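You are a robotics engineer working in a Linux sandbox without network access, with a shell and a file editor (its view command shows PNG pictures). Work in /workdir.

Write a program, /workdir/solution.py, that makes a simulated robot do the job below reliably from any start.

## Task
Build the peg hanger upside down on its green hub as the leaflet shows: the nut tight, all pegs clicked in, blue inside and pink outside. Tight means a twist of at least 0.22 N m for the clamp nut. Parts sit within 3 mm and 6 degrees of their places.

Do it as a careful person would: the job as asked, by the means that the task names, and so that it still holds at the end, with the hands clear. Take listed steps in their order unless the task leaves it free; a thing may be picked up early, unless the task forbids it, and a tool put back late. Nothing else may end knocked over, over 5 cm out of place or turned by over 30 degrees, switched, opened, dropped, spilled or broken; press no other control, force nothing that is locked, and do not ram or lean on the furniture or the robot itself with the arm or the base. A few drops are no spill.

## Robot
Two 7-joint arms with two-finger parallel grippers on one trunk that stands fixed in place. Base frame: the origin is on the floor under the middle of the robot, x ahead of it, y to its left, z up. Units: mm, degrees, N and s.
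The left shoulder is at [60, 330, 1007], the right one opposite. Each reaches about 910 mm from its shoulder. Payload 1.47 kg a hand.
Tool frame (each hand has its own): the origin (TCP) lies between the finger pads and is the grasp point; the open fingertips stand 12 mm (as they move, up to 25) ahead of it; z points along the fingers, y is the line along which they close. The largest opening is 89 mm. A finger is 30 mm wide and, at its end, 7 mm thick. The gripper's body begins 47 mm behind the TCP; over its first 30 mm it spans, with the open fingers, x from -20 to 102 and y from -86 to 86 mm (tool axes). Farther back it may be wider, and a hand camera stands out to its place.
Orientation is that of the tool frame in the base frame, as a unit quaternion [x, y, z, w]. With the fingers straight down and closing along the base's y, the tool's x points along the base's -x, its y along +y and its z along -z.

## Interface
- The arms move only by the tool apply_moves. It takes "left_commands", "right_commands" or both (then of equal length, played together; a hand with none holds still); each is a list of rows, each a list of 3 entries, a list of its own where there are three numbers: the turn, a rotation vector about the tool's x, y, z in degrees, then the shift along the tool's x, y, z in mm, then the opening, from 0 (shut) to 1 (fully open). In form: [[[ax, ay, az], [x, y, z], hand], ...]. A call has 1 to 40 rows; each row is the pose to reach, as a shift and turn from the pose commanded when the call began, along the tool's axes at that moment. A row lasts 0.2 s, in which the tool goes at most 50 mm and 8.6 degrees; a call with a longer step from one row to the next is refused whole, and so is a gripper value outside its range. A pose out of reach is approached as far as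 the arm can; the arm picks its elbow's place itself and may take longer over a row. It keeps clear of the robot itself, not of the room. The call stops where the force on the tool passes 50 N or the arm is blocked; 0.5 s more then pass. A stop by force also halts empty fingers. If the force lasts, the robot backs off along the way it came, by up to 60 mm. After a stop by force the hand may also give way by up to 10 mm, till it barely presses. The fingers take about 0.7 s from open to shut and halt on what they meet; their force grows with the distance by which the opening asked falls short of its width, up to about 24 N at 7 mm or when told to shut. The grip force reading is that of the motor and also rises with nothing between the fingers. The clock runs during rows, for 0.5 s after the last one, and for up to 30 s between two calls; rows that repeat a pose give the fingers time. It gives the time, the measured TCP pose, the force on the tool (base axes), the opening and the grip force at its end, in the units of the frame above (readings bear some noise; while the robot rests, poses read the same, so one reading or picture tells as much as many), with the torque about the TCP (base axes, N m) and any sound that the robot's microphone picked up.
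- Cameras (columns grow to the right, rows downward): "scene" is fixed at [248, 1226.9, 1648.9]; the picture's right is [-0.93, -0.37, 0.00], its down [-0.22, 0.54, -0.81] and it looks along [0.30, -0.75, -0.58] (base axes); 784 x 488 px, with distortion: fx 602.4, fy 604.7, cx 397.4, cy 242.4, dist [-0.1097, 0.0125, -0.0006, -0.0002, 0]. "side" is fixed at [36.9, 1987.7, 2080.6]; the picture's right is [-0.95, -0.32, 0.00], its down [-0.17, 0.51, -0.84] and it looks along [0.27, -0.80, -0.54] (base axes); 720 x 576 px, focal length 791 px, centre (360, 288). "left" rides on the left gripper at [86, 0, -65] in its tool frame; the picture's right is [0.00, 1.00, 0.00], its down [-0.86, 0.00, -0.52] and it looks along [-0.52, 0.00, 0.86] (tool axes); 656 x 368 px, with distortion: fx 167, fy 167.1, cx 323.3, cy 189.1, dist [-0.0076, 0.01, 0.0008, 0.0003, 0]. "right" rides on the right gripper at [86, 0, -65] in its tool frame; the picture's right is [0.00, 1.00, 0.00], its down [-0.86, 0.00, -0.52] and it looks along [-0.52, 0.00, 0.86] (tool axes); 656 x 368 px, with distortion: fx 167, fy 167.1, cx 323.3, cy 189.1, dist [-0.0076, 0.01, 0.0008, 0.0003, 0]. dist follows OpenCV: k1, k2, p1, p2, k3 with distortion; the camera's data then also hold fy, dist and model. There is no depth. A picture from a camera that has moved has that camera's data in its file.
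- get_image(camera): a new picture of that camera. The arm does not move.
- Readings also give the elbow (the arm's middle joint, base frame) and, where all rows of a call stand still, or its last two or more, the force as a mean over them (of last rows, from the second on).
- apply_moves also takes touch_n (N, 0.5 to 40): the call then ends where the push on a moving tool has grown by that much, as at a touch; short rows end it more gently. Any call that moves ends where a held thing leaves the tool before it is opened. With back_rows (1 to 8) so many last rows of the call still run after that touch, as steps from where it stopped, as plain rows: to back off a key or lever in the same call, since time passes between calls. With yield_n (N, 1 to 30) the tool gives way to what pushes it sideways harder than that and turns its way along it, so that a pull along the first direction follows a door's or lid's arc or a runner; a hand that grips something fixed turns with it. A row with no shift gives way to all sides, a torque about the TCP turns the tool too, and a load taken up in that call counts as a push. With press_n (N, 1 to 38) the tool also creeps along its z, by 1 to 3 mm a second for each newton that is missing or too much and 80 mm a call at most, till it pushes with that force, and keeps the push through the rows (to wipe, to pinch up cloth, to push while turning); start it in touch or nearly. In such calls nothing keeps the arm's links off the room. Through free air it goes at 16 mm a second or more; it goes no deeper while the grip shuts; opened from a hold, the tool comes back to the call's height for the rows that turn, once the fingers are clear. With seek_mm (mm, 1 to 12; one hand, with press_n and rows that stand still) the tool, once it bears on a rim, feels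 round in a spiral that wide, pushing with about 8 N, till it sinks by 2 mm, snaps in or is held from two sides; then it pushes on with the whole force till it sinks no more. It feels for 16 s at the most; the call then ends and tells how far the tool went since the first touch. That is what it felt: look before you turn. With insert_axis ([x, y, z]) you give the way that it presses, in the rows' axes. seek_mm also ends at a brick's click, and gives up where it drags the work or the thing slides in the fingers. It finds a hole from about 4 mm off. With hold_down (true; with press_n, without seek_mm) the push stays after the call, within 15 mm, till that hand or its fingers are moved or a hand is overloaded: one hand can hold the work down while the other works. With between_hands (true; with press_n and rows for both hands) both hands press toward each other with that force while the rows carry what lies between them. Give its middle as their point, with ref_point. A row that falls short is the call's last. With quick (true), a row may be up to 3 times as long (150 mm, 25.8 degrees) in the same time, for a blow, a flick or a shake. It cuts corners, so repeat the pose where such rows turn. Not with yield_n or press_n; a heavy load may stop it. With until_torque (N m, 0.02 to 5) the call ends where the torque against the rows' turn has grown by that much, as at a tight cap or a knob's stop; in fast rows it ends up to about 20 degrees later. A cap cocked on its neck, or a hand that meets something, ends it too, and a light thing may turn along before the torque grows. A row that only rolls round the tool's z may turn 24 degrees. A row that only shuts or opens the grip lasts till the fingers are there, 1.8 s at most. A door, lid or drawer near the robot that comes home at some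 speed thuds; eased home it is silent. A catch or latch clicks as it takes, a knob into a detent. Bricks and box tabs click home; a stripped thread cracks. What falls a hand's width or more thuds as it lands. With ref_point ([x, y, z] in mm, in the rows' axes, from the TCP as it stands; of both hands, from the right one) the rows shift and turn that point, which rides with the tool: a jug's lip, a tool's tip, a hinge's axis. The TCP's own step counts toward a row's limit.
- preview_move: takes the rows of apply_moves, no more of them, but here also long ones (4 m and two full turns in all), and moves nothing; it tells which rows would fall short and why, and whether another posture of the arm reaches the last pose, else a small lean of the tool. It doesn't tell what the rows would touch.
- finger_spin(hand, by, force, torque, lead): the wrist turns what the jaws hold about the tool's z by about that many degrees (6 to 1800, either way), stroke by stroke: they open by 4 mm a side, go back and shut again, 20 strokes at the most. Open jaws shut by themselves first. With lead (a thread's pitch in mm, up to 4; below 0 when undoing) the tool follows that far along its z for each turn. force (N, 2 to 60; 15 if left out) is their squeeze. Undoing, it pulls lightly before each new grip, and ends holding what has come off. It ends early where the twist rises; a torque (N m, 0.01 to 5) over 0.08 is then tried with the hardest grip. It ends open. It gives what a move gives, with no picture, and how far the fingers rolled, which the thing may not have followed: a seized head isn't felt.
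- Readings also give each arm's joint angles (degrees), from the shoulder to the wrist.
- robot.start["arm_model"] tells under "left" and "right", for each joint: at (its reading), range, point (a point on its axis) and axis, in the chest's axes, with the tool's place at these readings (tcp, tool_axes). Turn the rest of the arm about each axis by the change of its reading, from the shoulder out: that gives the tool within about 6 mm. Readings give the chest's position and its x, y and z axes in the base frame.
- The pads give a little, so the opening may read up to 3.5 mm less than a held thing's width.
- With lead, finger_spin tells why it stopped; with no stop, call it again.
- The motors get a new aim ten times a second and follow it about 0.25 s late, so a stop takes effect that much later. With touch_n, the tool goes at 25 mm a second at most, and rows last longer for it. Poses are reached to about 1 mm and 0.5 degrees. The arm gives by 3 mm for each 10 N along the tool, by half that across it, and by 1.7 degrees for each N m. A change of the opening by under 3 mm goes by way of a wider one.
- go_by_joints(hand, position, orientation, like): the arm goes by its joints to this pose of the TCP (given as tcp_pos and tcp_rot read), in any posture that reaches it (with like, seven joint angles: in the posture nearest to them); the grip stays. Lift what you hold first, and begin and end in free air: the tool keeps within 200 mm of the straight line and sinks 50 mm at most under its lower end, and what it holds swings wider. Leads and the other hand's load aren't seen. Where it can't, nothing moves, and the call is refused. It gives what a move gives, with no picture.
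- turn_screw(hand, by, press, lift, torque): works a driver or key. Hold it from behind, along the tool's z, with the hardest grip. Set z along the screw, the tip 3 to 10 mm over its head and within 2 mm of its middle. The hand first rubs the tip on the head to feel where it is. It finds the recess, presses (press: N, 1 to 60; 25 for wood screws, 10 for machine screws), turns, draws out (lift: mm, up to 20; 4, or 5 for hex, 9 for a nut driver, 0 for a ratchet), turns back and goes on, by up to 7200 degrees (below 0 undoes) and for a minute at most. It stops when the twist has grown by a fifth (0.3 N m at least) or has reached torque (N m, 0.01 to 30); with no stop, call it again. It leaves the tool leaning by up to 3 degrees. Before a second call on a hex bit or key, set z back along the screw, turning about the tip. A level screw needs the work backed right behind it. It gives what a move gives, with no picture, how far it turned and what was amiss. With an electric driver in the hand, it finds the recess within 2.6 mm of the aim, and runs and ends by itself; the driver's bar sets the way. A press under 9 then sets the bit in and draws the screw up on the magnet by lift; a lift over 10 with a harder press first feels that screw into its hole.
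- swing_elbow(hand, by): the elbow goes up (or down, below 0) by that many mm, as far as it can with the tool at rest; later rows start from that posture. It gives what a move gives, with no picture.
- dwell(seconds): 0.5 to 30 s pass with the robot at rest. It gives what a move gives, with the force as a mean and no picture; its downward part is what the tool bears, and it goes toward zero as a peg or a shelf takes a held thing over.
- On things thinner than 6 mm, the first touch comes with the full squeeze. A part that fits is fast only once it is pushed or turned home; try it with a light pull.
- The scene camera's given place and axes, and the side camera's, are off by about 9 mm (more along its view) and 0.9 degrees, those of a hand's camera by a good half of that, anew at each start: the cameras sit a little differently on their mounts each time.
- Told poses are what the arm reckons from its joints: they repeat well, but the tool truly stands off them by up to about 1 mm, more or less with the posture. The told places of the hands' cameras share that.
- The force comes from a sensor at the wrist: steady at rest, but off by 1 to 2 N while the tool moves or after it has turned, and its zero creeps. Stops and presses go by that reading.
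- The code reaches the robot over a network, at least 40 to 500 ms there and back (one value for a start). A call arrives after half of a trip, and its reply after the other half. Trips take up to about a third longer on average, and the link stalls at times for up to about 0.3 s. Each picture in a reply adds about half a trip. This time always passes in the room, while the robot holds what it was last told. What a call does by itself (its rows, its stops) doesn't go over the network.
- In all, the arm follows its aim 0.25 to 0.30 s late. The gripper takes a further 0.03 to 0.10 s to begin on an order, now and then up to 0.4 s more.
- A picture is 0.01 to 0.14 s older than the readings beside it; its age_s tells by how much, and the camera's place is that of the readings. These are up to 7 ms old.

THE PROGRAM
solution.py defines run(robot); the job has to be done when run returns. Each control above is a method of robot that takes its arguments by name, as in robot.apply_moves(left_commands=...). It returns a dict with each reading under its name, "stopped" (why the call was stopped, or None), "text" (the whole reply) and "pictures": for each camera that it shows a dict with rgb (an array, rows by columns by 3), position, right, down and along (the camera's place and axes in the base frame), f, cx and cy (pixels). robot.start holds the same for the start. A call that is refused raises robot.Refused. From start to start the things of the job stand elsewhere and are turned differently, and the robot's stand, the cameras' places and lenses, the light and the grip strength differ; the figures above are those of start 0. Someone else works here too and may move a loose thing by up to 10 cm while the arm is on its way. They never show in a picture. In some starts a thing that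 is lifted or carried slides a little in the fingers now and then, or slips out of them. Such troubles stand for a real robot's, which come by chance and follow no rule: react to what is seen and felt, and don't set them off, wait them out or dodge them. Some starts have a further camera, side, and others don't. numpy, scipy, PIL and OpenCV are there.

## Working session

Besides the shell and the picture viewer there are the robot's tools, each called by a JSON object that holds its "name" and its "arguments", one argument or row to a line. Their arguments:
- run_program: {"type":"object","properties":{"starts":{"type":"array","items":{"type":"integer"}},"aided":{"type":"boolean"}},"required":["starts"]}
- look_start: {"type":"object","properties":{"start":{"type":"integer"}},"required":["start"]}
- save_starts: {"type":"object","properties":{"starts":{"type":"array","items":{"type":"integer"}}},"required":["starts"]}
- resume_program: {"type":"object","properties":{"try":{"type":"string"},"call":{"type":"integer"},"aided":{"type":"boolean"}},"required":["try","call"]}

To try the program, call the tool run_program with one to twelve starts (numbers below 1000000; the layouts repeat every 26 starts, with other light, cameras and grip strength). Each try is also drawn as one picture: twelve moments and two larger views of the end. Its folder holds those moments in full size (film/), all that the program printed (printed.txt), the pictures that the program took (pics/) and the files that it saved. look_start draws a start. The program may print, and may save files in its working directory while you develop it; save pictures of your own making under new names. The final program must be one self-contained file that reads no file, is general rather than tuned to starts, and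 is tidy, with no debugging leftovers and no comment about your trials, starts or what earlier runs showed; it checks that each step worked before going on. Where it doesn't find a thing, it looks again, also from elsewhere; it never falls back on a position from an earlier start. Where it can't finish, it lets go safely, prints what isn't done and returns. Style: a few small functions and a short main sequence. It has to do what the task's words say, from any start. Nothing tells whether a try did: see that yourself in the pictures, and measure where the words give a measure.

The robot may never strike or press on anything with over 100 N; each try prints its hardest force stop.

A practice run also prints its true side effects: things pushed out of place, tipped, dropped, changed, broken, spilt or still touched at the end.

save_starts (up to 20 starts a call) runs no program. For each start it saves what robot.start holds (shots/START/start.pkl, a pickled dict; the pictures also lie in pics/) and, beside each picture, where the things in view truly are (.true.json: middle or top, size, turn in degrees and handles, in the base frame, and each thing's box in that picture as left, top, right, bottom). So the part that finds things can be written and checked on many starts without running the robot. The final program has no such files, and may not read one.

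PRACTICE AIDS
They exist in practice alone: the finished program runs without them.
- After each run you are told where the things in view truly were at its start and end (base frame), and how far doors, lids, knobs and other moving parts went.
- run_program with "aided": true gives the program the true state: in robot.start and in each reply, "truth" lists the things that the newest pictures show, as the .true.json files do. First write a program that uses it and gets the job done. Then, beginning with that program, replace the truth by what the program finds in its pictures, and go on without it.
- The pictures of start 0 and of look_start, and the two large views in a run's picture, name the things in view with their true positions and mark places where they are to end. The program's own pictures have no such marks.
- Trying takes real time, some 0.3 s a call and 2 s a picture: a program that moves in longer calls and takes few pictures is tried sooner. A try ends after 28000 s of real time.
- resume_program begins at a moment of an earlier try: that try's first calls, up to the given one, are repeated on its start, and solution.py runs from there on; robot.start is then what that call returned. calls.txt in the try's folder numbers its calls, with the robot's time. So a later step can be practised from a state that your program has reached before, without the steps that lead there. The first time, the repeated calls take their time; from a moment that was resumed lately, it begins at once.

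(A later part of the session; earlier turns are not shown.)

View /workdir/tmp/a.png

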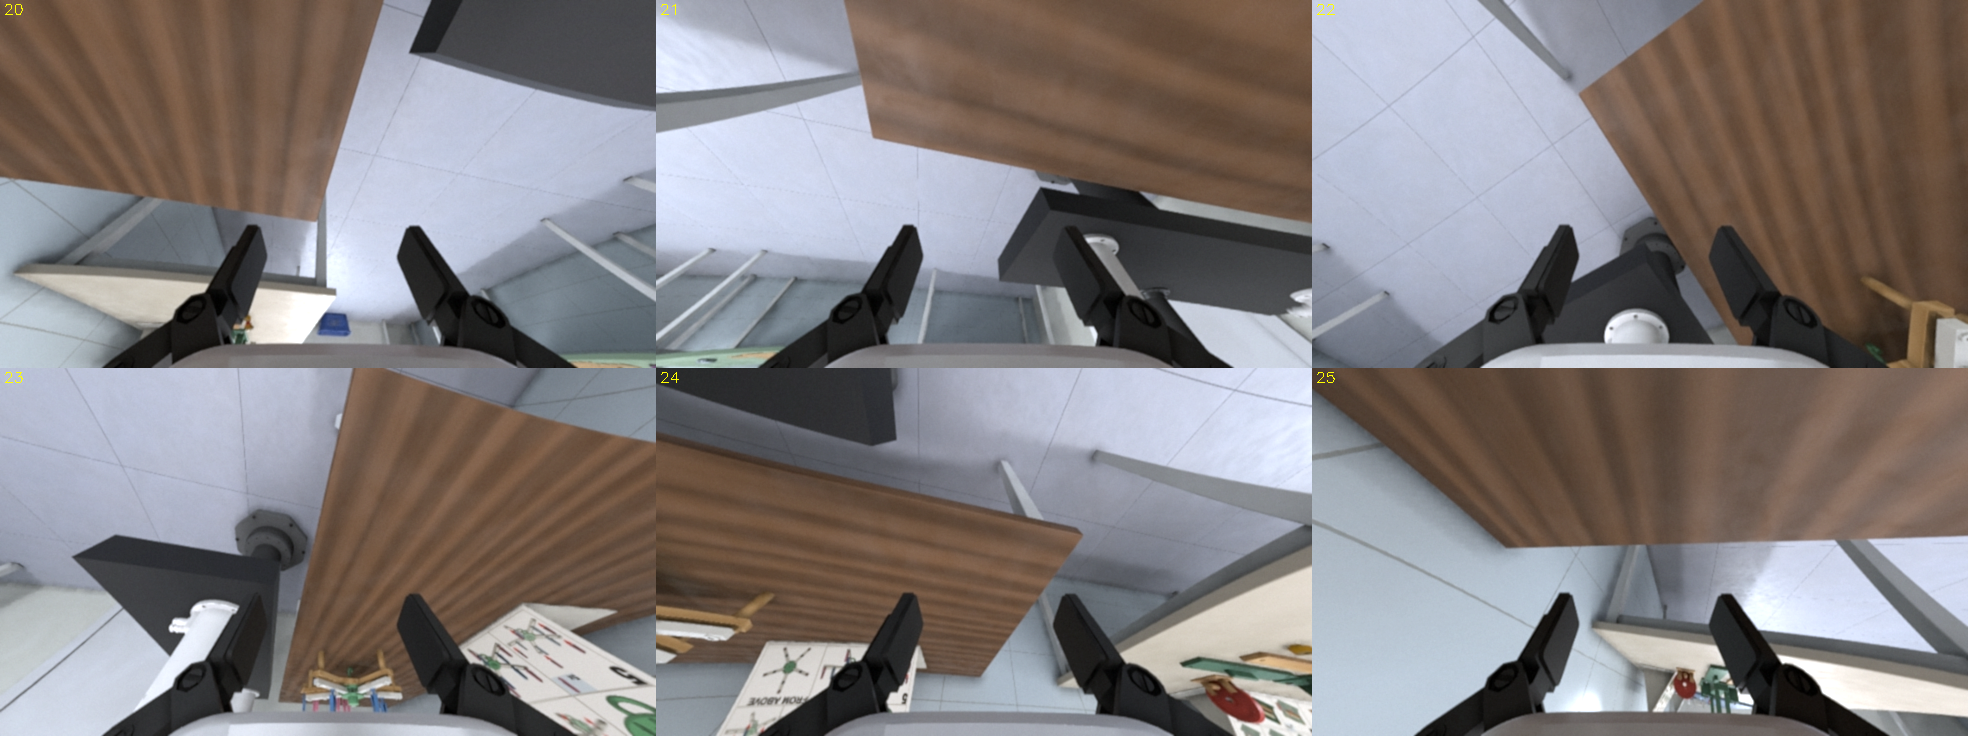

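```bash
cd /workdir && ls && wc -l src/*.py && cat src/a_head.py src/b_picture.py src/c_hand.py
```

```text
__pycache__
build.sh
dev.py
geo.py
kin.py
lib0.py
mkstate.py
mont.py
off.py
old
pics
rep.py
runs
shots
solution.py
src
start0
t1.py
t10.py
t11.py
t12.py
t13.py
t14.py
t15.py
t16.py
t17.py
t18.py
t19.py
t2.py
t20.py
t21.py
t22.py
t23.py
t24.py
t25.py
t26.py
t27.py
t28.py
t29.py
t3.py
t30.py
t31.py
t32.py
t33.py
t34.py
t35.py
t36.py
t37.py
t38.py
t39.py
t4.py
t40.py
t41.py
t42.py
t43.py
t44.py
t45.py
t46.py
t47.py
t48.py
t49.py
t5.py
t50.py
t51.py
t52.py
t6.py
t7.py
t8.py
t9.py
tmp
   89 src/a_head.py
  142 src/b_picture.py
  138 src/c_hand.py
  120 src/d_parts.py
   42 src/e2_stray.py
  141 src/e_see.py
  161 src/f_bench.py
  198 src/g_plan.py
  325 src/h_steps.py
 1356 total
"""Builds the peg hanger on its hub: five arms, the clamp nut, five blue and five pink pegs.

Poses are 4 x 4 matrices in the base frame (mm, degrees). Every place is measured with the hand
cameras; only the sizes of the kit's parts and of the gripper are given.
"""
import copy
import functools
import itertools
import re
from collections import namedtuple

import cv2
import numpy as np
from scipy import ndimage
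from scipy.optimize import least_squares, linear_sum_assignment
from scipy.spatial import ConvexHull, KDTree
from scipy.spatial.transform import Rotation

X, Y, Z = np.eye(3)


# ---------------------------------------------------------------- poses

def shift(x=0.0, y=0.0, z=0.0):
    pose = np.eye(4)
    pose[:3, 3] = x, y, z
    return pose


def turn(axis, degrees):
    """Rotation about a unit axis; an array of angles gives a stack of poses."""
    a = np.radians(degrees)[..., None, None]
    cross = np.zeros((4, 4))
    cross[:3, :3] = np.cross(np.eye(3), axis)
    return np.eye(4) + np.sin(a) * cross + (1 - np.cos(a)) * (cross @ cross)


def screw(numbers):
    """Pose from six numbers, a shift and a rotation vector; rows of them give a stack of poses."""
    pose = np.tile(np.eye(4), numbers.shape[:-1] + (1, 1))
    pose[..., :3, 3], pose[..., :3, :3] = numbers[..., :3], Rotation.from_rotvec(numbers[..., 3:6], degrees=True).as_matrix()
    return pose


def unscrew(pose):
    return np.r_[pose[:3, 3], Rotation.from_matrix(pose[:3, :3]).as_rotvec(degrees=True)]


def flat(x, y, z, yaw=0.0):
    return shift(x, y, z) @ turn(Z, yaw)


def about(frame, motion):
    """A motion that is given in a frame's own axes, in the axes of the base."""
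    return frame @ motion @ inv(frame)


def inv(pose):
    return np.linalg.inv(pose)


def apply(pose, points):
    """Points moved by a pose, or by each of a stack of poses."""
    return np.asarray(points, float) @ pose[..., :3, :3].swapaxes(-1, -2) + (place(pose)[:, None] if pose.ndim > 2 else place(pose))


def place(pose):
    return pose[..., :3, 3]


def bearing(vector):
    return np.degrees(np.arctan2(vector[..., 1], vector[..., 0]))


def apart(a, b):
    return np.linalg.norm(place(a)[..., :2] - place(b)[..., :2], axis=-1)


def sine(degrees):
    return abs(np.sin(np.radians(degrees)))


def grid(*axes):
    return np.stack(np.meshgrid(*axes, indexing="ij"), -1).astype(float)


def ring(degrees):
    a = np.radians(degrees)
    return np.stack([np.cos(a), np.sin(a), 0 * a], -1)


# ---------------------------------------------------------------- pictures

TABLE_BROWN = np.array([79, 61, 48.5])
CONTRAST = {"green": (-1, 1, 0), "wood": (0.8, 0.8, -1), "white": (0, 0, 1), "blue": (-1, 0, 1), "pink": (0.6, -1.2, 0.9)}


class Picture:
    """A white-balanced picture of a hand's camera; black stands for what it doesn't show."""

    def __init__(self, data, hand):
        axes = np.array([data["right"], data["down"], data["along"]], float).T
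        self.told = shift(*data["position"])
        self.told[:3, :3] = Rotation.from_matrix(axes).as_matrix()
        self.hand, self.pose = hand, self.told @ screw(hand.mount)
        self.focal = np.array([data["f"], data.get("fy", data["f"])])
        self.centre = np.array([data["cx"], data["cy"]])
        self.lens = np.array(data.get("dist", np.zeros(5)), float)
        self.rgb = (data["rgb"] * hand.balance).astype(np.float32)
        body = gripper(round(hand.width))
        self.fingers, self.brim = apply(hand.pose, body[body[:, 2] > -46]), apply(hand.pose, (30, 0, -47))

    def distance(self, points):
        return np.linalg.norm(points - place(self.pose), axis=-1)

    def project(self, points):
        local = (points - place(self.pose)) @ self.pose[:3, :3]
        depth = np.maximum(local[..., 2], 1e-3)
        x, y = np.clip(local[..., 0] / depth, -3, 3), np.clip(local[..., 1] / depth, -3, 3)
        k1, k2, p1, p2, k3 = self.lens
        r2 = np.minimum(x * x + y * y, 6)
        gain = 1 + r2 * (k1 + r2 * (k2 + r2 * k3))
        bent = [x * gain + 2 * p1 * x * y + p2 * (r2 + 2 * x * x),
                y * gain + 2 * p2 * x * y + p1 * (r2 + 2 * y * y)]
        return np.stack(bent, -1) * self.focal + self.centre

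    def colours(self, pixels):
        rows = pixels.reshape(-1, pixels.shape[-2], 2).astype(np.float32)
        found = [cv2.remap(self.rgb, part, None, cv2.INTER_CUBIC) for part in np.array_split(rows, len(rows) // 30000 + 1)]
        return np.maximum(np.concatenate(found), 0).reshape(pixels.shape[:-1] + (3,))

    def sample(self, points):
        return self.colours(self.project(points))

    def votes(self, colour):
        """For each pixel a vote, from -1 for the table to 1 for the colour, and its weight."""
        miss = share("table", self.rgb)
        hit = share(colour, self.rgb) * (1 - miss)
        return np.dstack([hit - miss, np.maximum(hit + miss, np.float32(0.3) * (self.rgb.max(-1) > 1))])

    def without(self, points):
        """A copy that is black where the gripper or these points stand in the way."""
        other, mask, points = copy.copy(self), np.zeros(self.rgb.shape[:2], np.uint8), np.r_[points, self.fingers]
        mask[int(self.project(self.brim)[1]):] = 1
        pixels = self.project(points).round().astype(int)
        seen = ((pixels >= 0) & (pixels < mask.shape[::-1])).all(1)
        sizes = np.clip(600 / self.distance(points), 2, 9).round()
        for size in np.unique(sizes[seen]):
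            dots = np.zeros_like(mask)
            dots[tuple(pixels[seen & (sizes == size)].T[::-1])] = 1
            mask |= cv2.dilate(dots, round_kernel(size))
        other.rgb = self.rgb * (1 - mask[..., None])
        return other


def round_kernel(radius):
    return cv2.getStructuringElement(cv2.MORPH_ELLIPSE, (2 * int(radius) + 1,) * 2)


def ramp(value, low, high):
    return np.clip((value - low) / (high - low), 0, 1)


def share(colour, rgb):
    """How well, from 0 to 1, each pixel fits a named colour."""
    red, green, blue = np.moveaxis(np.log(rgb + 6), -1, 0)
    u, v, light = green - red, blue - green, rgb.max(-1)
    if colour == "green":
        return ramp(u, 0.1, 0.25) * ramp(v, -0.08, -0.18) * ramp(light, 25, 40)
    if colour == "blue":
        return ramp(u + v, 0.08, 0.25) * ramp(v, 0, 0.08) * ramp(u, -0.04, 0.04) * ramp(light, 20, 35)
    if colour == "pink":
        return ramp(u, -0.25, -0.4) * ramp(v, -0.06, 0.06) * ramp(light, 30, 50)
    if colour == "wood":
        return ramp(u, -0.05, -0.15) * ramp(v, -0.22, -0.32) * ramp(rgb[..., 1], 66, 82)
    if colour == "table":
        return ramp(u, -0.06, -0.12) * ramp(v, 0.04, -0.01) * ramp(rgb[..., 1], 140, 120)
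    return ramp(rgb.min(-1), 60, 88) * ramp(np.hypot(u, v + 0.04), 0.22, 0.13)


def find_edges(picture, pose, piece, reach):
    """Looks within reach mm of a convex piece's outline for the places where its colour ends.

    Gives the outline's points in the piece's frame, the pixels of the edges, the outline's normals
    in the picture, and which of the points have an edge.
    """
    corners, colour, normal, is_hole = piece
    pixels = picture.project(apply(pose, corners))
    hull = cv2.convexHull(pixels.astype(np.float32), returnPoints=False)[:, 0]
    hull = np.r_[hull, hull[0]]
    sides = np.diff(pixels[hull], axis=0)
    run = np.r_[0, np.cumsum(np.linalg.norm(sides, axis=1) + 1e-6)]
    count = int(np.clip(run[-1] / 3, 16, 90))
    at = (np.arange(count) + 0.5) * run[-1] / count
    points = np.stack([np.interp(at, run, values) for values in corners[hull].T], 1)
    out = (sides / np.diff(run)[:, None])[np.searchsorted(run, at) - 1, ::-1] * [1, -1] * (-1 if is_hole else 1)
    pixels = picture.project(apply(pose, points))
    span = np.clip(reach * picture.focal[0] / picture.distance(apply(pose, points)), 1.2, 14)
    steps = np.arange(-span.max() - 3, span.max() + 3, 0.25)
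    rgb = picture.colours(pixels[:, None] + out[:, None] * steps[:, None])
    drop = -ndimage.gaussian_filter1d(rgb @ CONTRAST["white" if is_hole else colour], 3, order=1) * 4
    rows, best = np.arange(count), np.where(abs(steps) <= span[:, None], drop, -1e9).argmax(1)
    before, peak, after = (drop[rows, best + k] for k in (-1, 0, 1))
    offset = steps[best] + 0.125 * (before - after) / np.minimum(before - 2 * peak + after, -1e-6)
    inside, outside = rgb[rows, best - 9], rgb[rows, best + 9]
    good = (peak > 4) & (peak >= np.maximum(before, after)) & (share(colour, inside) > 0.4) & (outside.max(1) > 0.5)
    if colour != "white" and not is_hole:
        good &= (share(colour, outside) < 0.6) & (np.ptp(outside, axis=1) > 0.12 * outside.max(1))
    if normal is not None:
        good &= (place(picture.pose) - apply(pose, points)) @ pose[:3, :3] @ normal > 0.35 * picture.distance(apply(pose, points))
    return points, pixels + out * offset[:, None], out, good


def fit(model, spread, reaches):
    """Fits numbers, each expected within its spread of zero, to edges.

    model(numbers) yields (picture, pose, piece). Gives the numbers and, for each piece, the share
    of its outline that lies on an edge in the end.
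    """
    def misses(trial):
        return [((picture.project(apply(pose, points[good])) - pixels[good]) * out[good]).sum(1)
                for (picture, pose, _), (points, pixels, out, good) in zip(model(trial), found)]

    spread = np.array(spread, float)
    numbers = 0 * spread
    for reach in reaches:
        found = [find_edges(*outline, reach) for outline in model(numbers)]
        numbers = numbers + spread * least_squares(
            lambda step: np.concatenate(misses(numbers + spread * step) + [0.5 * (numbers / spread + step)]),
            0 * spread, loss="soft_l1" if reach > 2 else "cauchy", f_scale=0.4, max_nfev=25).x
    return numbers, np.array([(abs(miss) < 0.8).sum() / len(edges[0]) for miss, edges in zip(misses(numbers), found)])


# ---------------------------------------------------------------- hands

CAMERA = shift(86, 0, -65) @ turn(Y, -31)
FINGERTIP = 24


class Trouble(Exception):
    """A step didn't work."""


def pointing(yaw, tilt=0.0):
    """Fingers down with the camera on the side of yaw, then tilted so that they point that way."""
    return turn(Z, yaw) @ turn(X, 180) @ turn(Y, tilt)


class Hand:
    """One arm with its gripper and its camera.

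    grip is the tool's pose in the frame of the held part; sound tells whether a peg last snapped in or popped out.
    """

    def __init__(self, robot, name):
        self.robot, self.name, self.side = robot, name, 1 if name == "left" else -1
        model, chest = robot.start["arm_model"][name], np.array(robot.start["chest position"])
        self.zero, self.limits = np.array(model["at"]), np.array(model["range"])
        self.points = np.array(model["point"]) + chest
        self.axes = np.array(model["axis"]) / np.linalg.norm(model["axis"], axis=1, keepdims=True)
        self.zero_pose = shift(*(model["tcp"] + chest))
        self.zero_pose[:3, :3] = Rotation.from_matrix(np.transpose(model["tool_axes"])).as_matrix()
        self.shoulder = self.points[0]
        self.home = shift(*self.shoulder + [270, 190 * self.side, 50]) @ pointing(0)
        self.balance, self.mount, self.opening, self.sound = None, np.zeros(6), 89.0, None
        self.held = self.hold = self.grip = None
        self.read(robot.start)

    def read(self, reply):
        self.pose = shift(*reply[self.name + "_tcp_pos"])
        self.pose[:3, :3] = Rotation.from_quat(reply[self.name + "_tcp_rot"]).as_matrix()
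        self.width, self.joints = reply[self.name + "_grip_width"], np.array(reply[self.name + "_joint angles"])
        self.text = reply["text"]
        self.sound = [self.sound, *re.findall("snap|pop", self.text)][-1]
        if self.held:
            self.held.pose = self.pose @ inv(self.grip)
            if self.width < 4:
                self.held = None
                raise Trouble("a part slipped out of the fingers")
        return reply["stopped"]

    def forward(self, joints):
        """Tool poses for rows of joint angles, with each joint's point and axis."""
        frame, points, axes = np.tile(np.eye(4), (len(joints), 1, 1)), [], []
        for point, axis, angle in zip(self.points, self.axes, (joints - self.zero).T):
            points.append(frame[:, :3] @ np.r_[point, 1])
            axes.append(frame[:, :3, :3] @ axis)
            frame = frame @ (shift(*point) @ turn(axis, angle) @ shift(*-point))
        return frame @ self.zero_pose, np.stack(points, 1), np.stack(axes, 1)

    def solve(self, poses, like=None):
        """Joint angles for a stack of poses, with the elbow up or like given ones, and whether each is well within reach."""
        poses = np.reshape(poses, (-1, 4, 4))
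        joints = np.tile([0, 30, 0, 75, 0, 60, 0.0] if like is None else like, (len(poses), 1))
        if like is None:
            joints[:, 0] = np.sign(self.axes[0, 2]) * bearing(place(poses) - 200 * poses[:, :3, 2] - self.shoulder)
            roll = inv(self.forward(joints)[0]) @ poses
            joints[:, 6] = np.sign(self.axes[0, 2]) * bearing(roll[:, :2, 0] + roll[:, 1::-1, 1] * [1, -1])
        for _ in range(16):
            tools, points, axes = self.forward(joints)
            twist = Rotation.from_matrix(poses[:, :3, :3] @ tools[:, :3, :3].transpose(0, 2, 1)).as_rotvec()
            error = np.c_[(place(poses) - place(tools)) / 300, twist]
            slope = np.concatenate([np.cross(axes, place(tools)[:, None] - points) / 300, axes], 2)
            slope[:, 2] = 0
            step = slope @ np.linalg.solve(slope.transpose(0, 2, 1) @ slope + 1e-3 * np.eye(6), error[..., None])
            joints += np.degrees(step[..., 0]) / np.maximum(1, abs(step).max(1) / 0.45)
            joints[:, 3] = np.maximum(joints[:, 3], 33)
        if like is None:
            joints[:, 6] = (joints[:, 6] + 180) % 360 - 180
        inside = ((joints > self.limits[:, 0] + 6) & (joints < self.limits[:, 1] - 6)).all(1)
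        return joints, inside & (np.linalg.norm(error, axis=1) < 0.002)

    def reaches(self, poses, rise=0):
        """Which poses of a stack are within reach, also when lifted by rise."""
        poses = np.reshape(poses, (-1, 4, 4))
        good = np.linalg.norm(place(poses) - 250 * poses[:, :3, 2] - self.shoulder, axis=1) < 790
        for height in {0, rise}:
            if good.any():
                good[good] = self.solve(shift(z=height) @ poses[good])[1]
        return good

    def raised(self, pose, height):
        """The pose lifted to a height and drawn in toward the shoulder as far as the reach asks for."""
        inward = ring(bearing(self.shoulder - place(pose)))
        poses = np.array([shift(*inward[:2] * way, max(height - pose[2, 3], 0)) @ pose for way in range(0, 120, 4)])
        return poses[self.reaches(poses).argmax()]

    def swing(self, goal):
        """Goes by the joints, in legs so short that the robot has no other way to choose; tells whether it was stopped."""
        ends = np.linspace(self.joints, goal, 2 + int(abs(goal - self.joints).max() / 55))
        for joints, way in zip(ends[1:], np.linspace(ends[:-1], ends[1:], 9, axis=1)):
            poses = self.forward(way)[0]
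            try:
                stopped = self.read(self.robot.go_by_joints(hand=self.name, position=place(poses[-1]).tolist(), like=joints.tolist(),
                                                            orientation=Rotation.from_matrix(poses[-1, :3, :3]).as_quat().tolist()))
            except self.robot.Refused:
                stopped = self.move(*poses[1:])
            if stopped:
                return True

    def move(self, *poses, opening=None, step=30.0, rest=0, **options):
        """Goes through the poses in straight lines; tells why the call was stopped, if it was."""
        self.opening = self.opening if opening is None else opening
        rows, last = [], np.zeros(6)
        for pose in poses or [self.pose]:
            goal = unscrew(inv(self.pose) @ pose)
            count = 1 + int(max(np.linalg.norm(goal[:3] - last[:3]) / step, np.linalg.norm(goal[3:] - last[3:]) / 7))
            rows += [[row[3:].tolist(), row[:3].tolist(), self.opening / 89]
                     for row in np.linspace(last, goal, count + 1)[1:]]
            last = goal
        rows += rows[-1:] * rest
        return self.read(self.robot.apply_moves(**{self.name + "_commands": rows}, **options))

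    def press(self, force, rest=2, **options):
        """Pushes straight down, however the tool is tilted."""
        return self.move(rest=rest, press_n=force, insert_axis=(-self.pose[2, :3]).tolist(), **options)

    def body(self):
        """Points of the gripper and of what it holds, in the tool frame."""
        held = apply(inv(self.grip), SHAPES[self.held.kind]) if self.held else np.zeros((0, 3))
        return np.r_[gripper(round(self.width)), held]

    def picture(self):
        """A new picture; the first one, which shows mostly table, sets the white balance."""
        data = self.robot.get_image(camera=self.name)["pictures"][self.name]
        if self.balance is None:
            rgb = data["rgb"].reshape(-1, 3)
            self.balance = TABLE_BROWN / np.median(rgb[rgb[:, 0] > 1.3 * rgb[:, 2] + 3], 0)
        return Picture(data, self)
```

```bash
cd /workdir && cat src/d_parts.py src/e_see.py
```

```text
# ---------------------------------------------------------------- shapes

def solid(*boxes, step=4.0):
    """Points that fill boxes, each given as x from, x to, y from, y to, z from, z to."""
    return np.concatenate([grid(*(np.linspace(low, high, 2 + int((high - low) / step))
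                                  for low, high in zip(box[::2], box[1::2]))).reshape(-1, 3) for box in boxes])


def disc(radius, low, high):
    points = solid((-radius, radius, -radius, radius, low, high))
    return points[np.hypot(points[:, 0], points[:, 1]) < radius + 1]


@functools.lru_cache(None)
def gripper(opening):
    """Points of the gripper, the camera and the wrist in the tool frame."""
    h = opening / 2
    link = solid((-8, 8, 0, 38, -8, 0), step=6)
    link[:, 2] -= link[:, 1] * (0.5 + opening / 150)
    half = np.r_[solid((-15, 15, h, h + 7, 14, 24), (-15, 15, h, h + 13, -15, 14), (-15, 15, h, h + 16, -47, -15), step=6),
                 link + [0, h + 15, -16],
                 solid((-25, 32, 0, 55, -80, -46), (-38, 38, 0, 55, -170, -80), (-58, -30, 0, 19, -125, -78),
                       (38, 110, 0, 18, -125, -88), (70, 110, 0, 18, -88, -62), (-52, 52, 0, 52, -290, -150), step=11)]
    return np.r_[half, half * [1, -1, 1]].astype(np.float32)


# An arm's origin is under its root hole, the nut's under its middle, a peg's at the tip of its stem.
SOCKETS = {"blue": 73, "pink": 131}
SHAPES = {"arm": solid((-10, 143, -9, 9, 0, 13)), "nut": np.r_[disc(36, 0, 4), disc(16, 4, 22)],
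          **dict.fromkeys(SOCKETS, solid((-2, 2, -2, 2, 0, 9), (-8, 8, -6, 6, 9, 45), (-6, 6, -6, 6, 45, 81)))}
COUNTS = {"arm": 5, "nut": 1, "blue": 5, "pink": 5}
NAMES = {"hub": "hub", "arm": "hanger arm", "nut": "clamp nut", "blue": "blue peg", "pink": "pink peg"}
ARM_TOP, BOSS_TOP, STEM, RACK_HEIGHT = 12, 14, 9, 16

# The hub's origin is the middle of its upper face, with x along a spoke of the jig.
PIN_RADIUS, JIG_HEIGHT = 27.5, 73.5
SPOKES = turn(Z, np.arange(5) * 72.0)
JIG = np.concatenate([disc(46, -6, 10), disc(5, 0, 24), disc(30, -JIG_HEIGHT, -6), solid((-60, 60, -60, 60, -17, -6))] + [
    apply(spoke, solid((0, 175, -14, 14, -17, -6), (75, 175, -6, 6, -6, 0), (143, 157, -7, 7, -JIG_HEIGHT, -17)))
    for spoke in SPOKES])
SHAPES["hub"] = disc(46, 0, 0)


def block(*box):
    return grid(box[:2], box[2:4], box[4:]).reshape(-1, 3)


def circles(radius, *heights, x=0.0):
    return np.concatenate([radius * ring(np.arange(0, 360, 6)) + [x, 0, z] for z in heights])


# Convex pieces, whose outlines show on an upright part (PIECES) or on one that lies in any way; flat ones have a normal.
Piece = namedtuple("Piece", "corners colour normal is_hole", defaults=(None, False))
PIECES = {"hub": [Piece(circles(46, -4.3, 0), "green")] + [Piece(apply(spoke, block(80, 175, -14, 14, -17, -6.3)), "wood") for spoke in SPOKES],
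          "arm": [Piece(block(-10, 143, -9, 9, ARM_TOP, ARM_TOP), "white", Z), Piece(circles(4.35, ARM_TOP), "white", Z, True)] +
                 [Piece(circles(3.2, BOSS_TOP, x=x), "white", Z, True) for x in SOCKETS.values()],
          "nut": [Piece(circles(36, 0, 4), "green"), Piece(circles(3.5, 22), "green", Z, True)],
          "socket": [Piece(circles(3.2, STEM), "white", Z, True)],
          **{colour: [Piece(np.r_[circles(6.7, STEM, 12), block(-8.5, 8.5, -6, 6, 23, 23), block(-3.5, 3.5, -6, 6, 80.3, 80.3)], colour)]
             for colour in SOCKETS}}
SOLIDS = {"arm": [Piece(block(-10, 143, -9, 9, 0, ARM_TOP), "white")] + [Piece(circles(8, ARM_TOP, BOSS_TOP, x=x), "white") for x in SOCKETS.values()],
          "nut": [Piece(circles(36, 0, 4), "green"), Piece(circles(16.7, 4, 22), "green")],
          **{colour: PIECES[colour] + [Piece(circles(2.8, 0, STEM), colour)] for colour in SOCKETS}}
ALL_PIECES = {kind: solids + PIECES[kind][1:] for kind, solids in SOLIDS.items()}
ALL_PIECES["arm"] += [Piece(circles(radius, 0, x=x), "white", -Z, True) for x, radius in ((0, 4.35), (73, 3.2), (131, 3.2))]
COLOURS = {kind: pieces[0].colour for kind, pieces in PIECES.items()}

# The frame in a part's middle, with x along its length or its axis.
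MIDDLES = {"arm": shift(66.5, 0, 6), "nut": shift(z=6) @ turn(Y, -90), **dict.fromkeys(SOCKETS, shift(z=41) @ turn(Y, -90))}


def rests(kind, *ways):
    """A part's poses at rest over the origin, from the height, pitch and roll of its middle."""
    return np.array([shift(z=height) @ turn(Y, pitch) @ turn(X, roll) @ inv(MIDDLES[kind]) for height, pitch, roll in ways])


# Upright comes first: for a peg, as it stands in the rack.
RESTS = {"arm": rests("arm", (6, 0, 0), (9, 0, 90), (9, 0, -90), (8, 0, 180)), "nut": rests("nut", (6, -90, 0), (16, 90, 0)),
         **{colour: rests(colour, (48, -90, 0), (7, 4, 0), (7, 4, 180), (7, 1, 90), (7, 1, -90)) for colour in SOCKETS}}


class Part:
    def __init__(self, kind, pose):
        self.kind, self.name, self.pose, self.mounted = kind, NAMES[kind], pose, False

    def points(self):
        return apply(self.pose, SHAPES[self.kind])

    def middle(self):
        return place(self.pose @ MIDDLES[self.kind])

    def rest(self):
        """Which way of resting is nearest to the part's pose."""
        return np.argmax(RESTS[self.kind][:, 2, :3] @ self.pose[2, :3])

    def off(self, pose):
        """How far the part's axis is from where it would be at a pose."""
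        ends = apply(MIDDLES[self.kind], [60 * X, -60 * X])
        return np.linalg.norm(apply(pose, ends) - apply(self.pose, ends), axis=1).max()


class Heights:
    """A map of how high things stand over the table, with a margin round them."""

    def __init__(self, points, table):
        self.map = np.full((700, 900), table, np.float32)
        np.maximum.at(self.map, self.cells(points), points[:, 2])
        self.map = cv2.dilate(self.map, cv2.getStructuringElement(cv2.MORPH_ELLIPSE, (5, 5)))

    def cells(self, points):
        return (np.clip(points[..., 0] / 2 + 0.5, 0, 699).astype(int),
                np.clip(points[..., 1] / 2 + 450.5, 0, 899).astype(int))

    def room(self, poses, points):
        """The least height of the points over the map, at any of the poses."""
        poses = np.reshape(poses, (-1, 4, 4))
        moved = points @ poses[:, :3, :3].transpose(0, 2, 1) + place(poses)[:, None]
        return (moved[..., 2] - self.map[self.cells(moved)]).min()


# ---------------------------------------------------------------- finding things

def plane(middle, half, z, cell=2.0):
    """A level grid of points round a middle, half mm to each side."""
    half = np.broadcast_to(half, 2)
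    return grid(*(np.arange(m - h, m + h, cell) for m, h in zip(middle, half)), [z])[:, :, 0]


def from_above(pictures, points, colour):
    """At each point, from -1 where the pictures show the table there to 1 where they show the colour."""
    total, weights = 0, 1e-12
    for picture in pictures:
        rgb = picture.sample(points)
        miss = share("table", rgb)
        hit, weight = share(colour, rgb) * (1 - miss), picture.distance(points) ** -2
        total, weights = total + weight * (hit - miss), weights + weight * np.maximum(hit + miss, 0.3 * (rgb.max(-1) > 1))
    return (total / weights).astype(np.float32)


def peaks(scores, least, spacing):
    """The cells of a map's local maxima, the best first."""
    scores = ndimage.gaussian_filter(scores.astype(float), 0.7)
    cells, found = np.argwhere((scores == ndimage.maximum_filter(scores, spacing)) & (scores > least)), []
    for cell in sorted(map(tuple, cells), key=lambda cell: -scores[cell]):
        if all(abs(np.subtract(cell, other)).max() > spacing / 2 for other in found):
            found.append(cell)
    return found


def match(image, inside, around):
    return cv2.filter2D(image, -1, inside / inside.sum() - around / around.sum(), borderType=cv2.BORDER_CONSTANT)


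def find_hub(pictures):
    """The hub roughly: a green disc in a wooden surround at the same place in all pictures."""
    radius, best = np.linalg.norm(plane((0, 0), 66, 0, 4), axis=-1), (0, None)
    for z in range(600, 950, 10):
        points = plane((600, 0), (350, 500), z, 4)
        rgb = np.array([picture.sample(points) for picture in pictures])
        image = (share("green", rgb) - share("wood", rgb)).mean(0).astype(np.float32)
        scores = match(image, radius < 44, (radius > 48) & (radius < 60))
        best = max(best, (scores.max(), tuple(points.reshape(-1, 3)[scores.argmax()])))
    if best[0] < 0.7:
        return None
    hubs = flat(*best[1]) @ turn(Z, np.arange(-36, 36.0))
    rails = np.concatenate([apply(spoke, solid((85, 165, -10, 10, -4, -4))) for spoke in SPOKES])
    return max(hubs, key=lambda hub: sum(share("wood", p.sample(apply(hub, rails))).sum() for p in pictures))


def calibrate(hand, pictures, hub):
    """Finds the hub and the camera's error on its mount together, from views of the hub all round."""
    def model(numbers):
        for picture in pictures:
            picture.pose = picture.told @ screw(numbers[:6])
            yield from ((picture, hub @ flat(*numbers[6:]), piece) for piece in PIECES["hub"])

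    numbers, met = fit(model, [6, 6, 6, 0.6, 0.6, 0.6, 10, 10, 10, 3], (12, 6, 3, 1.5))
    hand.mount = numbers[:6]
    return hub @ flat(*numbers[6:]), met.mean()


def find_tall(pictures, hub):
    """Points on top of big pale things beyond the hub, such as the leaflet, which leans back from its foot."""
    pictures = [picture.without(apply(hub, JIG)) for picture in pictures]
    points = plane(place(hub)[:2] + [350, 0], (250, 800), hub[2, 3] - JIG_HEIGHT, 4)
    image = from_above(pictures, points, "white")
    nearest_seen = ndimage.distance_transform_edt(image == 0, return_distances=False, return_indices=True)
    pale = ndimage.binary_opening(image[tuple(nearest_seen)] > 0.1, np.ones((7, 7)))
    pale = np.maximum.accumulate(ndimage.binary_propagation(ndimage.binary_erosion(pale, np.ones((13, 13))), mask=pale))
    points[..., 2] += np.minimum(4 + 2.2 * 4 * pale.cumsum(0), 280)
    return points[pale]


def measure(pictures, pose, pieces, spread, frame=None):
    """Fits a thing's pose to its pieces' outlines, and tells what share of each was met in each picture.

    spread holds how far off the pose may be along and about the axes of its own frame, or of the given one.
    """
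    free, frame = np.flatnonzero(spread), pose if frame is None else frame
    moved = lambda numbers: about(frame, screw(numbers @ np.eye(6)[free])) @ pose
    numbers, met = fit(lambda numbers: ((picture, moved(numbers), piece) for picture in pictures for piece in pieces),
                       np.array(spread)[free], (5, 2.5, 1.2))
    return moved(numbers), met.reshape(len(pictures), -1)


def best_fit(pictures, poses, pieces, spread, frame=None):
    """Measures from each of several first guesses in the nearest pictures; gives the best, and how well each piece was met."""
    near = sorted(pictures, key=lambda picture: picture.distance(place(poses[0])))[:4]
    fits = [measure(near, pose, pieces, spread, frame) for pose in poses]
    return max(((pose, met.max(0)) for pose, met in fits), key=lambda result: result[1].sum())


def is_there(part, met):
    """Whether enough of a part's outline was met, and of an upright arm one of the holes."""
    return met[0] > 0.22 and (part.kind != "arm" or part.rest() or met[1:].max() > 0.3)


def find_arms(pictures, points):
    image, offsets = from_above(pictures, points + ARM_TOP * Z, "white"), plane((1, 1), 91, 0)
    yaws, scores, found = np.arange(0, 180, 4), [], []
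    for yaw in yaws:
        along, across, _ = np.moveaxis(abs(offsets @ turn(Z, yaw)[:3, :3]), -1, 0)
        scores.append(match(image, (along < 76) & (across < 8), (along < 88) & (across < 24) & ((along > 79) | (across > 16))))
    for cell in peaks(np.max(scores, 0), 1.15, 13):
        middle = flat(*points[cell], yaws[np.argmax([score[cell] for score in scores])])
        if all(abs(apply(inv(arm), place(middle))[1]) > 12 or apart(arm @ shift(66.5), middle) > 110 for arm in found):
            pose, met = best_fit(pictures, middle @ turn(Z, [0, 180]) @ shift(-66.5), PIECES["arm"], (5, 3, 0, 0, 0, 3))
            if min(met[0], met[1:].max()) > 0.3:
                found.append(pose)
    return found


def find_nuts(pictures, points):
    radius = np.linalg.norm(plane((1, 1), 57, 0), axis=-1)
    scores = match(from_above(pictures, points + 4 * Z, "green"), radius < 35, (radius > 40) & (radius < 52))
    fits = [best_fit(pictures, [shift(*points[cell])], PIECES["nut"], (5, 5, 0, 0, 0, 0)) for cell in peaks(scores, 1.2, 35)]
    return [pose for pose, met in fits if met[0] > 0.3]


def find_pegs(pictures, points, colour):
    """Pegs that stand in the rack: their colour fills the same upright line in all pictures."""
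    points = points[::2, ::2] + [0, 0, RACK_HEIGHT - STEM]
    scores = np.mean([from_above(pictures, points + z * Z, colour) for z in (25, 42, 58, 75)], 0)
    fits = [best_fit(pictures, shift(*points[cell]) @ turn(Z, [0, 60, 120]), PIECES[colour], (3, 3, 0, 0, 0, 20))
            for cell in peaks(scores, 0.6, 9)]
    return [pose for pose, met in fits if met[0] > 0.4]


def find_upright(pictures, points, kind):
    """The parts of a kind that rest upright: a fit that lets them lean or rise doesn't move them."""
    poses = find_pegs(pictures, points, kind) if kind in SOCKETS else (find_arms if kind == "arm" else find_nuts)(pictures, points)
    return [part for part in (Part(kind, pose) for pose in poses)
            if part.off(best_fit(pictures, [part.pose], PIECES[kind], (2, 2, 2, 3, 3, 3), part.pose @ MIDDLES[kind])[0]) < 4]


def find_table(pictures, points):
    """The lines that bound the table's top."""
    bare = ndimage.binary_opening(from_above(pictures, points, "white") < -0.6, iterations=12)
    return ConvexHull(points[bare][:, :2]).equations
```

```bash
cd /workdir && cat src/e2_stray.py src/f_bench.py
```

```text
def carve(pictures, points, colour):
    """At each point, from -1 where the pictures look through it at the table to 1 where all of them show the colour."""
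    total = np.float32([0, 0.5])
    for picture in pictures:
        total = total + cv2.remap(picture.votes(colour), picture.project(points).astype(np.float32).reshape(len(points), -1, 2), None, cv2.INTER_LINEAR)
    return (total[..., 0] / total[..., 1]).reshape(points.shape[:-1])


def search(filled, points, kind):
    """The part that best fills a carved grid, low down and with nothing round it, by rounds of random trials; and its score."""
    random, shape, low, cell = np.random.default_rng(0), apply(inv(MIDDLES[kind]), SHAPES[kind]), points[0, 0, 0], np.ptp(points[:2, 0, 0, 0])
    around = solid(np.c_[shape.min(0) - 9, shape.max(0) + 9].ravel())
    samples = random.choice(shape, 90), random.choice(around[abs(KDTree(shape).query(around)[0] - 8) < 2], 60)
    weights = np.maximum(filled.ravel(), 0.01).astype(float) ** 8
    middles = screw(np.c_[random.choice(points.reshape(-1, 3), 8000, p=weights / weights.sum()), random.normal(0, 180, (8000, 3))])
    for size in (12, 9, 7, 5, 4, 3, 2, 1.5, 1, 0.7):
        middles[:, 2, 3] += np.maximum(low[2] - apply(middles, samples[0])[..., 2].min(1), 0)
        cover, spill = (ndimage.map_coordinates(filled, (apply(middles, sample) - low).T / cell, order=1).mean(0) for sample in samples)
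        scores = cover - 0.5 * np.maximum(spill, 0) - (middles[:, 2, 3] - low[2]) / 1000
        best = middles[np.argsort(-scores)[:int(12 * size)]]
        middles = np.r_[best, random.choice(best, 2500) @ screw(random.normal(0, size, (2500, 6)) * [1, 0.4, 0.4, 3, 1, 1])]
    return Part(kind, best[0] @ inv(MIDDLES[kind])), scores.max()


def measure_stray(pictures, part, table):
    """Fits a part that may lie in any way from each way round, and lays it level if it nearly is; tells whether it is there."""
    def attempt(end, roll):
        middle = flat(*part.middle(), bearing(end * along)) @ turn(Y, -np.degrees(np.arcsin(end * along[2]))) @ turn(X, roll)
        may_roll = 15 * (part.kind == "arm" or abs(along[2]) > 0.7)
        return measure(pictures, middle @ inv(MIDDLES[part.kind]), ALL_PIECES[part.kind], (6, 3, 3, may_roll, 3, 3), middle)

    along = (part.pose @ MIDDLES[part.kind])[:3, 0]
    fits = [attempt(end, roll) for end in (1, -1) for roll in (range(0, 360, 45) if part.kind == "arm" else (0, 90))]
    part.pose, met = max(fits, key=lambda result: result[1].mean(0).sum() + 0.1 * result[0][2, 2])
    part.fits = sorted(-f[1].mean(0).sum() for f in fits); part.free = part.pose; part.met = met
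    rest = RESTS[part.kind][part.rest()]
    frame = part.pose @ inv(rest)
    level = flat(*place(frame)[:2], table, bearing(frame[:3, 0])) @ rest
    part.pose = level if part.off(level) < 5 else part.pose
    return met[:, 0].max() > 0.3


# ---------------------------------------------------------------- the bench

# Views: the yaw, distance and lean of the camera; for the loose parts, first the place beside the hub.
HUB_VIEWS = [(0, 260, 25), (-140, 190, 0), (-70, 170, 0), (0, 160, 35), (70, 170, 0), (100, 200, 30), (140, 190, 0)]
CHECK_VIEWS = [[(-80, 210, 10), (0, 230, 0), (80, 210, 10)], [(140, 260, 0), (40, 240, 30), (-40, 240, 30), (-140, 260, 0)]]
TABLE_VIEWS = [[(-30, 150, 0, 300, 10), (-30, 330, 80, 270, 20), (-30, 330, 0, 340, 0), (-30, 330, -80, 270, 20)],
               [(130, 150, 0, 260, 10), (100, 450, 0, 280, 10), (-130, 480, 120, 280, 0), (-130, 120, -120, 260, 0),
                (-50, 60, -60, 260, 35), (0, 80, 0, 280, 40)]]
CLOSE_VIEWS = [(-135, 180, -40), (-45, 180, -40), (0, 200, -15), (45, 180, -40), (135, 180, -40)]


class Bench:
    """What is known of the things on the table, and the hands' ways over them."""

    def __init__(self, robot):
        self.hands = [Hand(robot, "left"), Hand(robot, "right")]
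        self.hub, self.table, self.outline = None, 0.0, None
        self.fixed, self.parts, self.holes = np.zeros((0, 3)), [], []

    def loose(self, kind):
        return [part for part in self.parts if part.kind == kind and not part.mounted]

    def missing(self, kind):
        return COUNTS[kind] - sum(part.kind == kind for part in self.parts)

    def from_edge(self, points):
        return -(points[..., :2] @ self.outline[:, :2].T + self.outline[:, 2]).max(-1)

    def is_open(self, points):
        """Which points are over the table and not over the leaflet."""
        leaflet = Heights(self.tall, self.table)
        return (self.from_edge(points) > 0) & (leaflet.map[leaflet.cells(points)] < self.table + 25)

    def points(self, *skipped):
        return np.concatenate([self.fixed] + [part.points() for part in self.parts if part not in skipped])

    def heights(self, *skipped, under=1e4):
        points = self.points(*skipped)
        return Heights(points[points[:, 2] < self.table + under], self.table)

    def swing(self, hand, goal):
        """Swings a hand to a pose or over it, rising first as far as the way there needs."""
        tops = self.heights(hand.held)
        for height in min(hand.pose[2, 3], goal[2, 3]) + np.arange(0, 400, 15):
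            start = hand.raised(hand.pose, height)
            way = np.linspace(hand.solve(start, hand.joints)[0][0], hand.solve(hand.raised(goal, height))[0][0], 50)
            if tops.room(hand.forward(way)[0], hand.body()) > 18:
                break
        else:
            raise Trouble("there is no free way for the hand")
        if np.linalg.norm(place(start) - place(hand.pose)) > 3:
            hand.move(start)
        if hand.swing(way[-1]):
            raise Trouble("the hand didn't get through")

    def park(self, *hands):
        for hand in hands:
            if apart(hand.pose, hand.home) > 20:
                self.swing(hand, hand.home)

    def travel(self, hand, *poses, opening=None):
        """Takes a hand through poses in free air, with the other one out of the way."""
        self.park(*(other for other in self.hands if other is not hand))
        self.swing(hand, poses[0])
        if opening or np.linalg.norm(place(poses[-1]) - place(hand.pose)) > 4:
            hand.move(*poses, opening=opening, step=20)

    def view(self, hand, target, yaw, distance, lean):
        """A picture of a point; the camera leans and backs off as much more as reach and room ask for."""
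        tops, away = self.heights(hand.held), flat(*target, bearing(target - hand.shoulder))
        for more, back in sorted(itertools.product(range(-20, 50, 5), range(0, 150, 30)), key=lambda way: abs(way[0]) + way[1]):
            pose = away @ turn(Y, -more) @ pointing(yaw, lean) @ shift(z=-distance - back) @ inv(CAMERA)
            if hand.reaches(pose)[0] and tops.room(pose, hand.body()) > 30:
                self.travel(hand, pose, opening=None if hand.held or hand.opening == 89 else 89)
                break
        return hand.picture()

    def hide(self, picture, part):
        """The picture without what stands between the camera and a part."""
        own, others = part.points(), self.points(part)[len(self.fixed) if part is self.hub else 0:]
        others = others[others[:, 2] > own[:, 2].min() + 11]
        nearest = KDTree(picture.project(own)).query(picture.project(others))[1]
        return picture.without(others[picture.distance(others) < picture.distance(own)[nearest]])

    def find_hub(self):
        """Finds the hub, the table's height and the leaflet, and calibrates both cameras on the hub."""
        self.park(*self.hands)
        for x, z in ((520, 90), (420, 130)):
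            overview = []
            for hand, y in itertools.product(self.hands, (-280, 0)):
                self.travel(hand, shift(*hand.shoulder + [x, y * hand.side, z]) @ pointing(0) @ inv(CAMERA))
                overview.append(hand.picture())
            rough = find_hub(overview)
            if rough is not None:
                break
        else:
            raise Trouble("the hub isn't to be seen")
        self.set_hub(rough, overview)
        pictures = {hand: [picture for picture in overview if picture.hand is hand] +
                    [self.view(hand, place(rough), *view) for view in HUB_VIEWS] for hand in self.hands[::-1]}
        (first, first_met), (second, second_met) = (calibrate(hand, views, rough) for hand, views in pictures.items())
        if min(first_met, second_met) < 0.2:
            raise Trouble("the views of the hub don't agree")
        self.set_hub(first @ screw(unscrew(inv(first) @ second) / 2), overview)
        return [picture for views in pictures.values() for picture in views[:4] + views[-1:]]

    def set_hub(self, pose, overview):
        self.hub, self.table = Part("hub", pose), pose[2, 3] - JIG_HEIGHT
        self.tall = find_tall(overview, pose)
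        self.fixed = np.r_[apply(pose, JIG), self.tall]

    def locate(self, pictures, kind, middle, half, cell):
        """The likeliest part of a kind, other than the known ones, in the room round a middle; and its score."""
        alike = [part.points() for part in self.parts + [self.hub] if COLOURS[part.kind] == COLOURS[kind]]
        points = plane(middle[:2], half, self.table, cell)[:, :, None]
        room = points + np.arange(0, 160, cell)[:, None] * Z
        filled = carve([picture.without(np.reshape(np.concatenate(alike or [[]]), (-1, 3))) for picture in pictures], room, COLOURS[kind])
        return search(np.where(self.is_open(points), filled, -1), room, kind)

    def find_strays(self, pictures, kind):
        """Looks for missing parts that may lie in any way, first all over the table and then from close by."""
        for _ in range(self.missing(kind) + 2):
            if self.missing(kind) < 1:
                return
            part, score = self.locate(pictures, kind, place(self.hub.pose) + 50, (330, 720), 4)
            note("coarse", kind, round(score, 2), part=part.pose, kind=kind)
            if score < 0.1:
                return
            hand = min(self.hands, key=lambda hand: np.linalg.norm(part.middle() - hand.shoulder))
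            self.parts.append(part)
            close = [self.view(hand, part.middle(), *view) for view in CLOSE_VIEWS]
            part, score = self.locate(close, kind, self.parts.pop().middle(), 110, 2.5)
            pictures += close
            found = score > 0.1 and measure_stray([self.hide(picture, part) for picture in close], part, self.table)
            note("fine", round(score, 2), found, "rest", part.rest(), np.round(getattr(part, "fits", [0])[:3], 1), part=part.pose, kind=kind)
            if found:
                self.parts.append(part)

    def survey(self, pictures=()):
        """Finds all loose parts anew; while some are missing, it looks again from elsewhere."""
        mounted, pictures = [part for part in self.parts if part.mounted], list(pictures)
        hidden = np.concatenate([apply(self.hub.pose, JIG)] + [part.points() for part in mounted])
        points = plane(place(self.hub.pose)[:2] + 50, (330, 720), self.table)
        for views in TABLE_VIEWS:
            for hand in sorted(self.hands, key=lambda hand: -apart(hand.pose, hand.home)):
                pictures += [self.view(hand, place(self.hub.pose) + [x, y * hand.side, -JIG_HEIGHT], yaw * hand.side, *view)
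                             for x, y, yaw, *view in views]
            clear = [picture.without(hidden) for picture in pictures]
            self.outline = find_table(clear, points) if self.outline is None else self.outline
            self.parts = mounted + [part for kind in COUNTS if len([part for part in mounted if part.kind == kind]) < COUNTS[kind]
                                    for part in find_upright(clear, points, kind) if self.is_open(part.middle())]
            if not any(self.missing(kind) > 0 for kind in COUNTS):
                break
        for part in self.parts:
            if part.kind in SOCKETS and not part.mounted and all(apart(part.pose, hole) > 10 for hole in self.holes):
                self.holes.append(part.pose)
                self.fixed = np.r_[self.fixed, solid((-32, 32, -32, 32, 0, RACK_HEIGHT)) + [*place(part.pose)[:2], self.table]]
        for kind in COUNTS:
            self.find_strays(pictures, kind)
```

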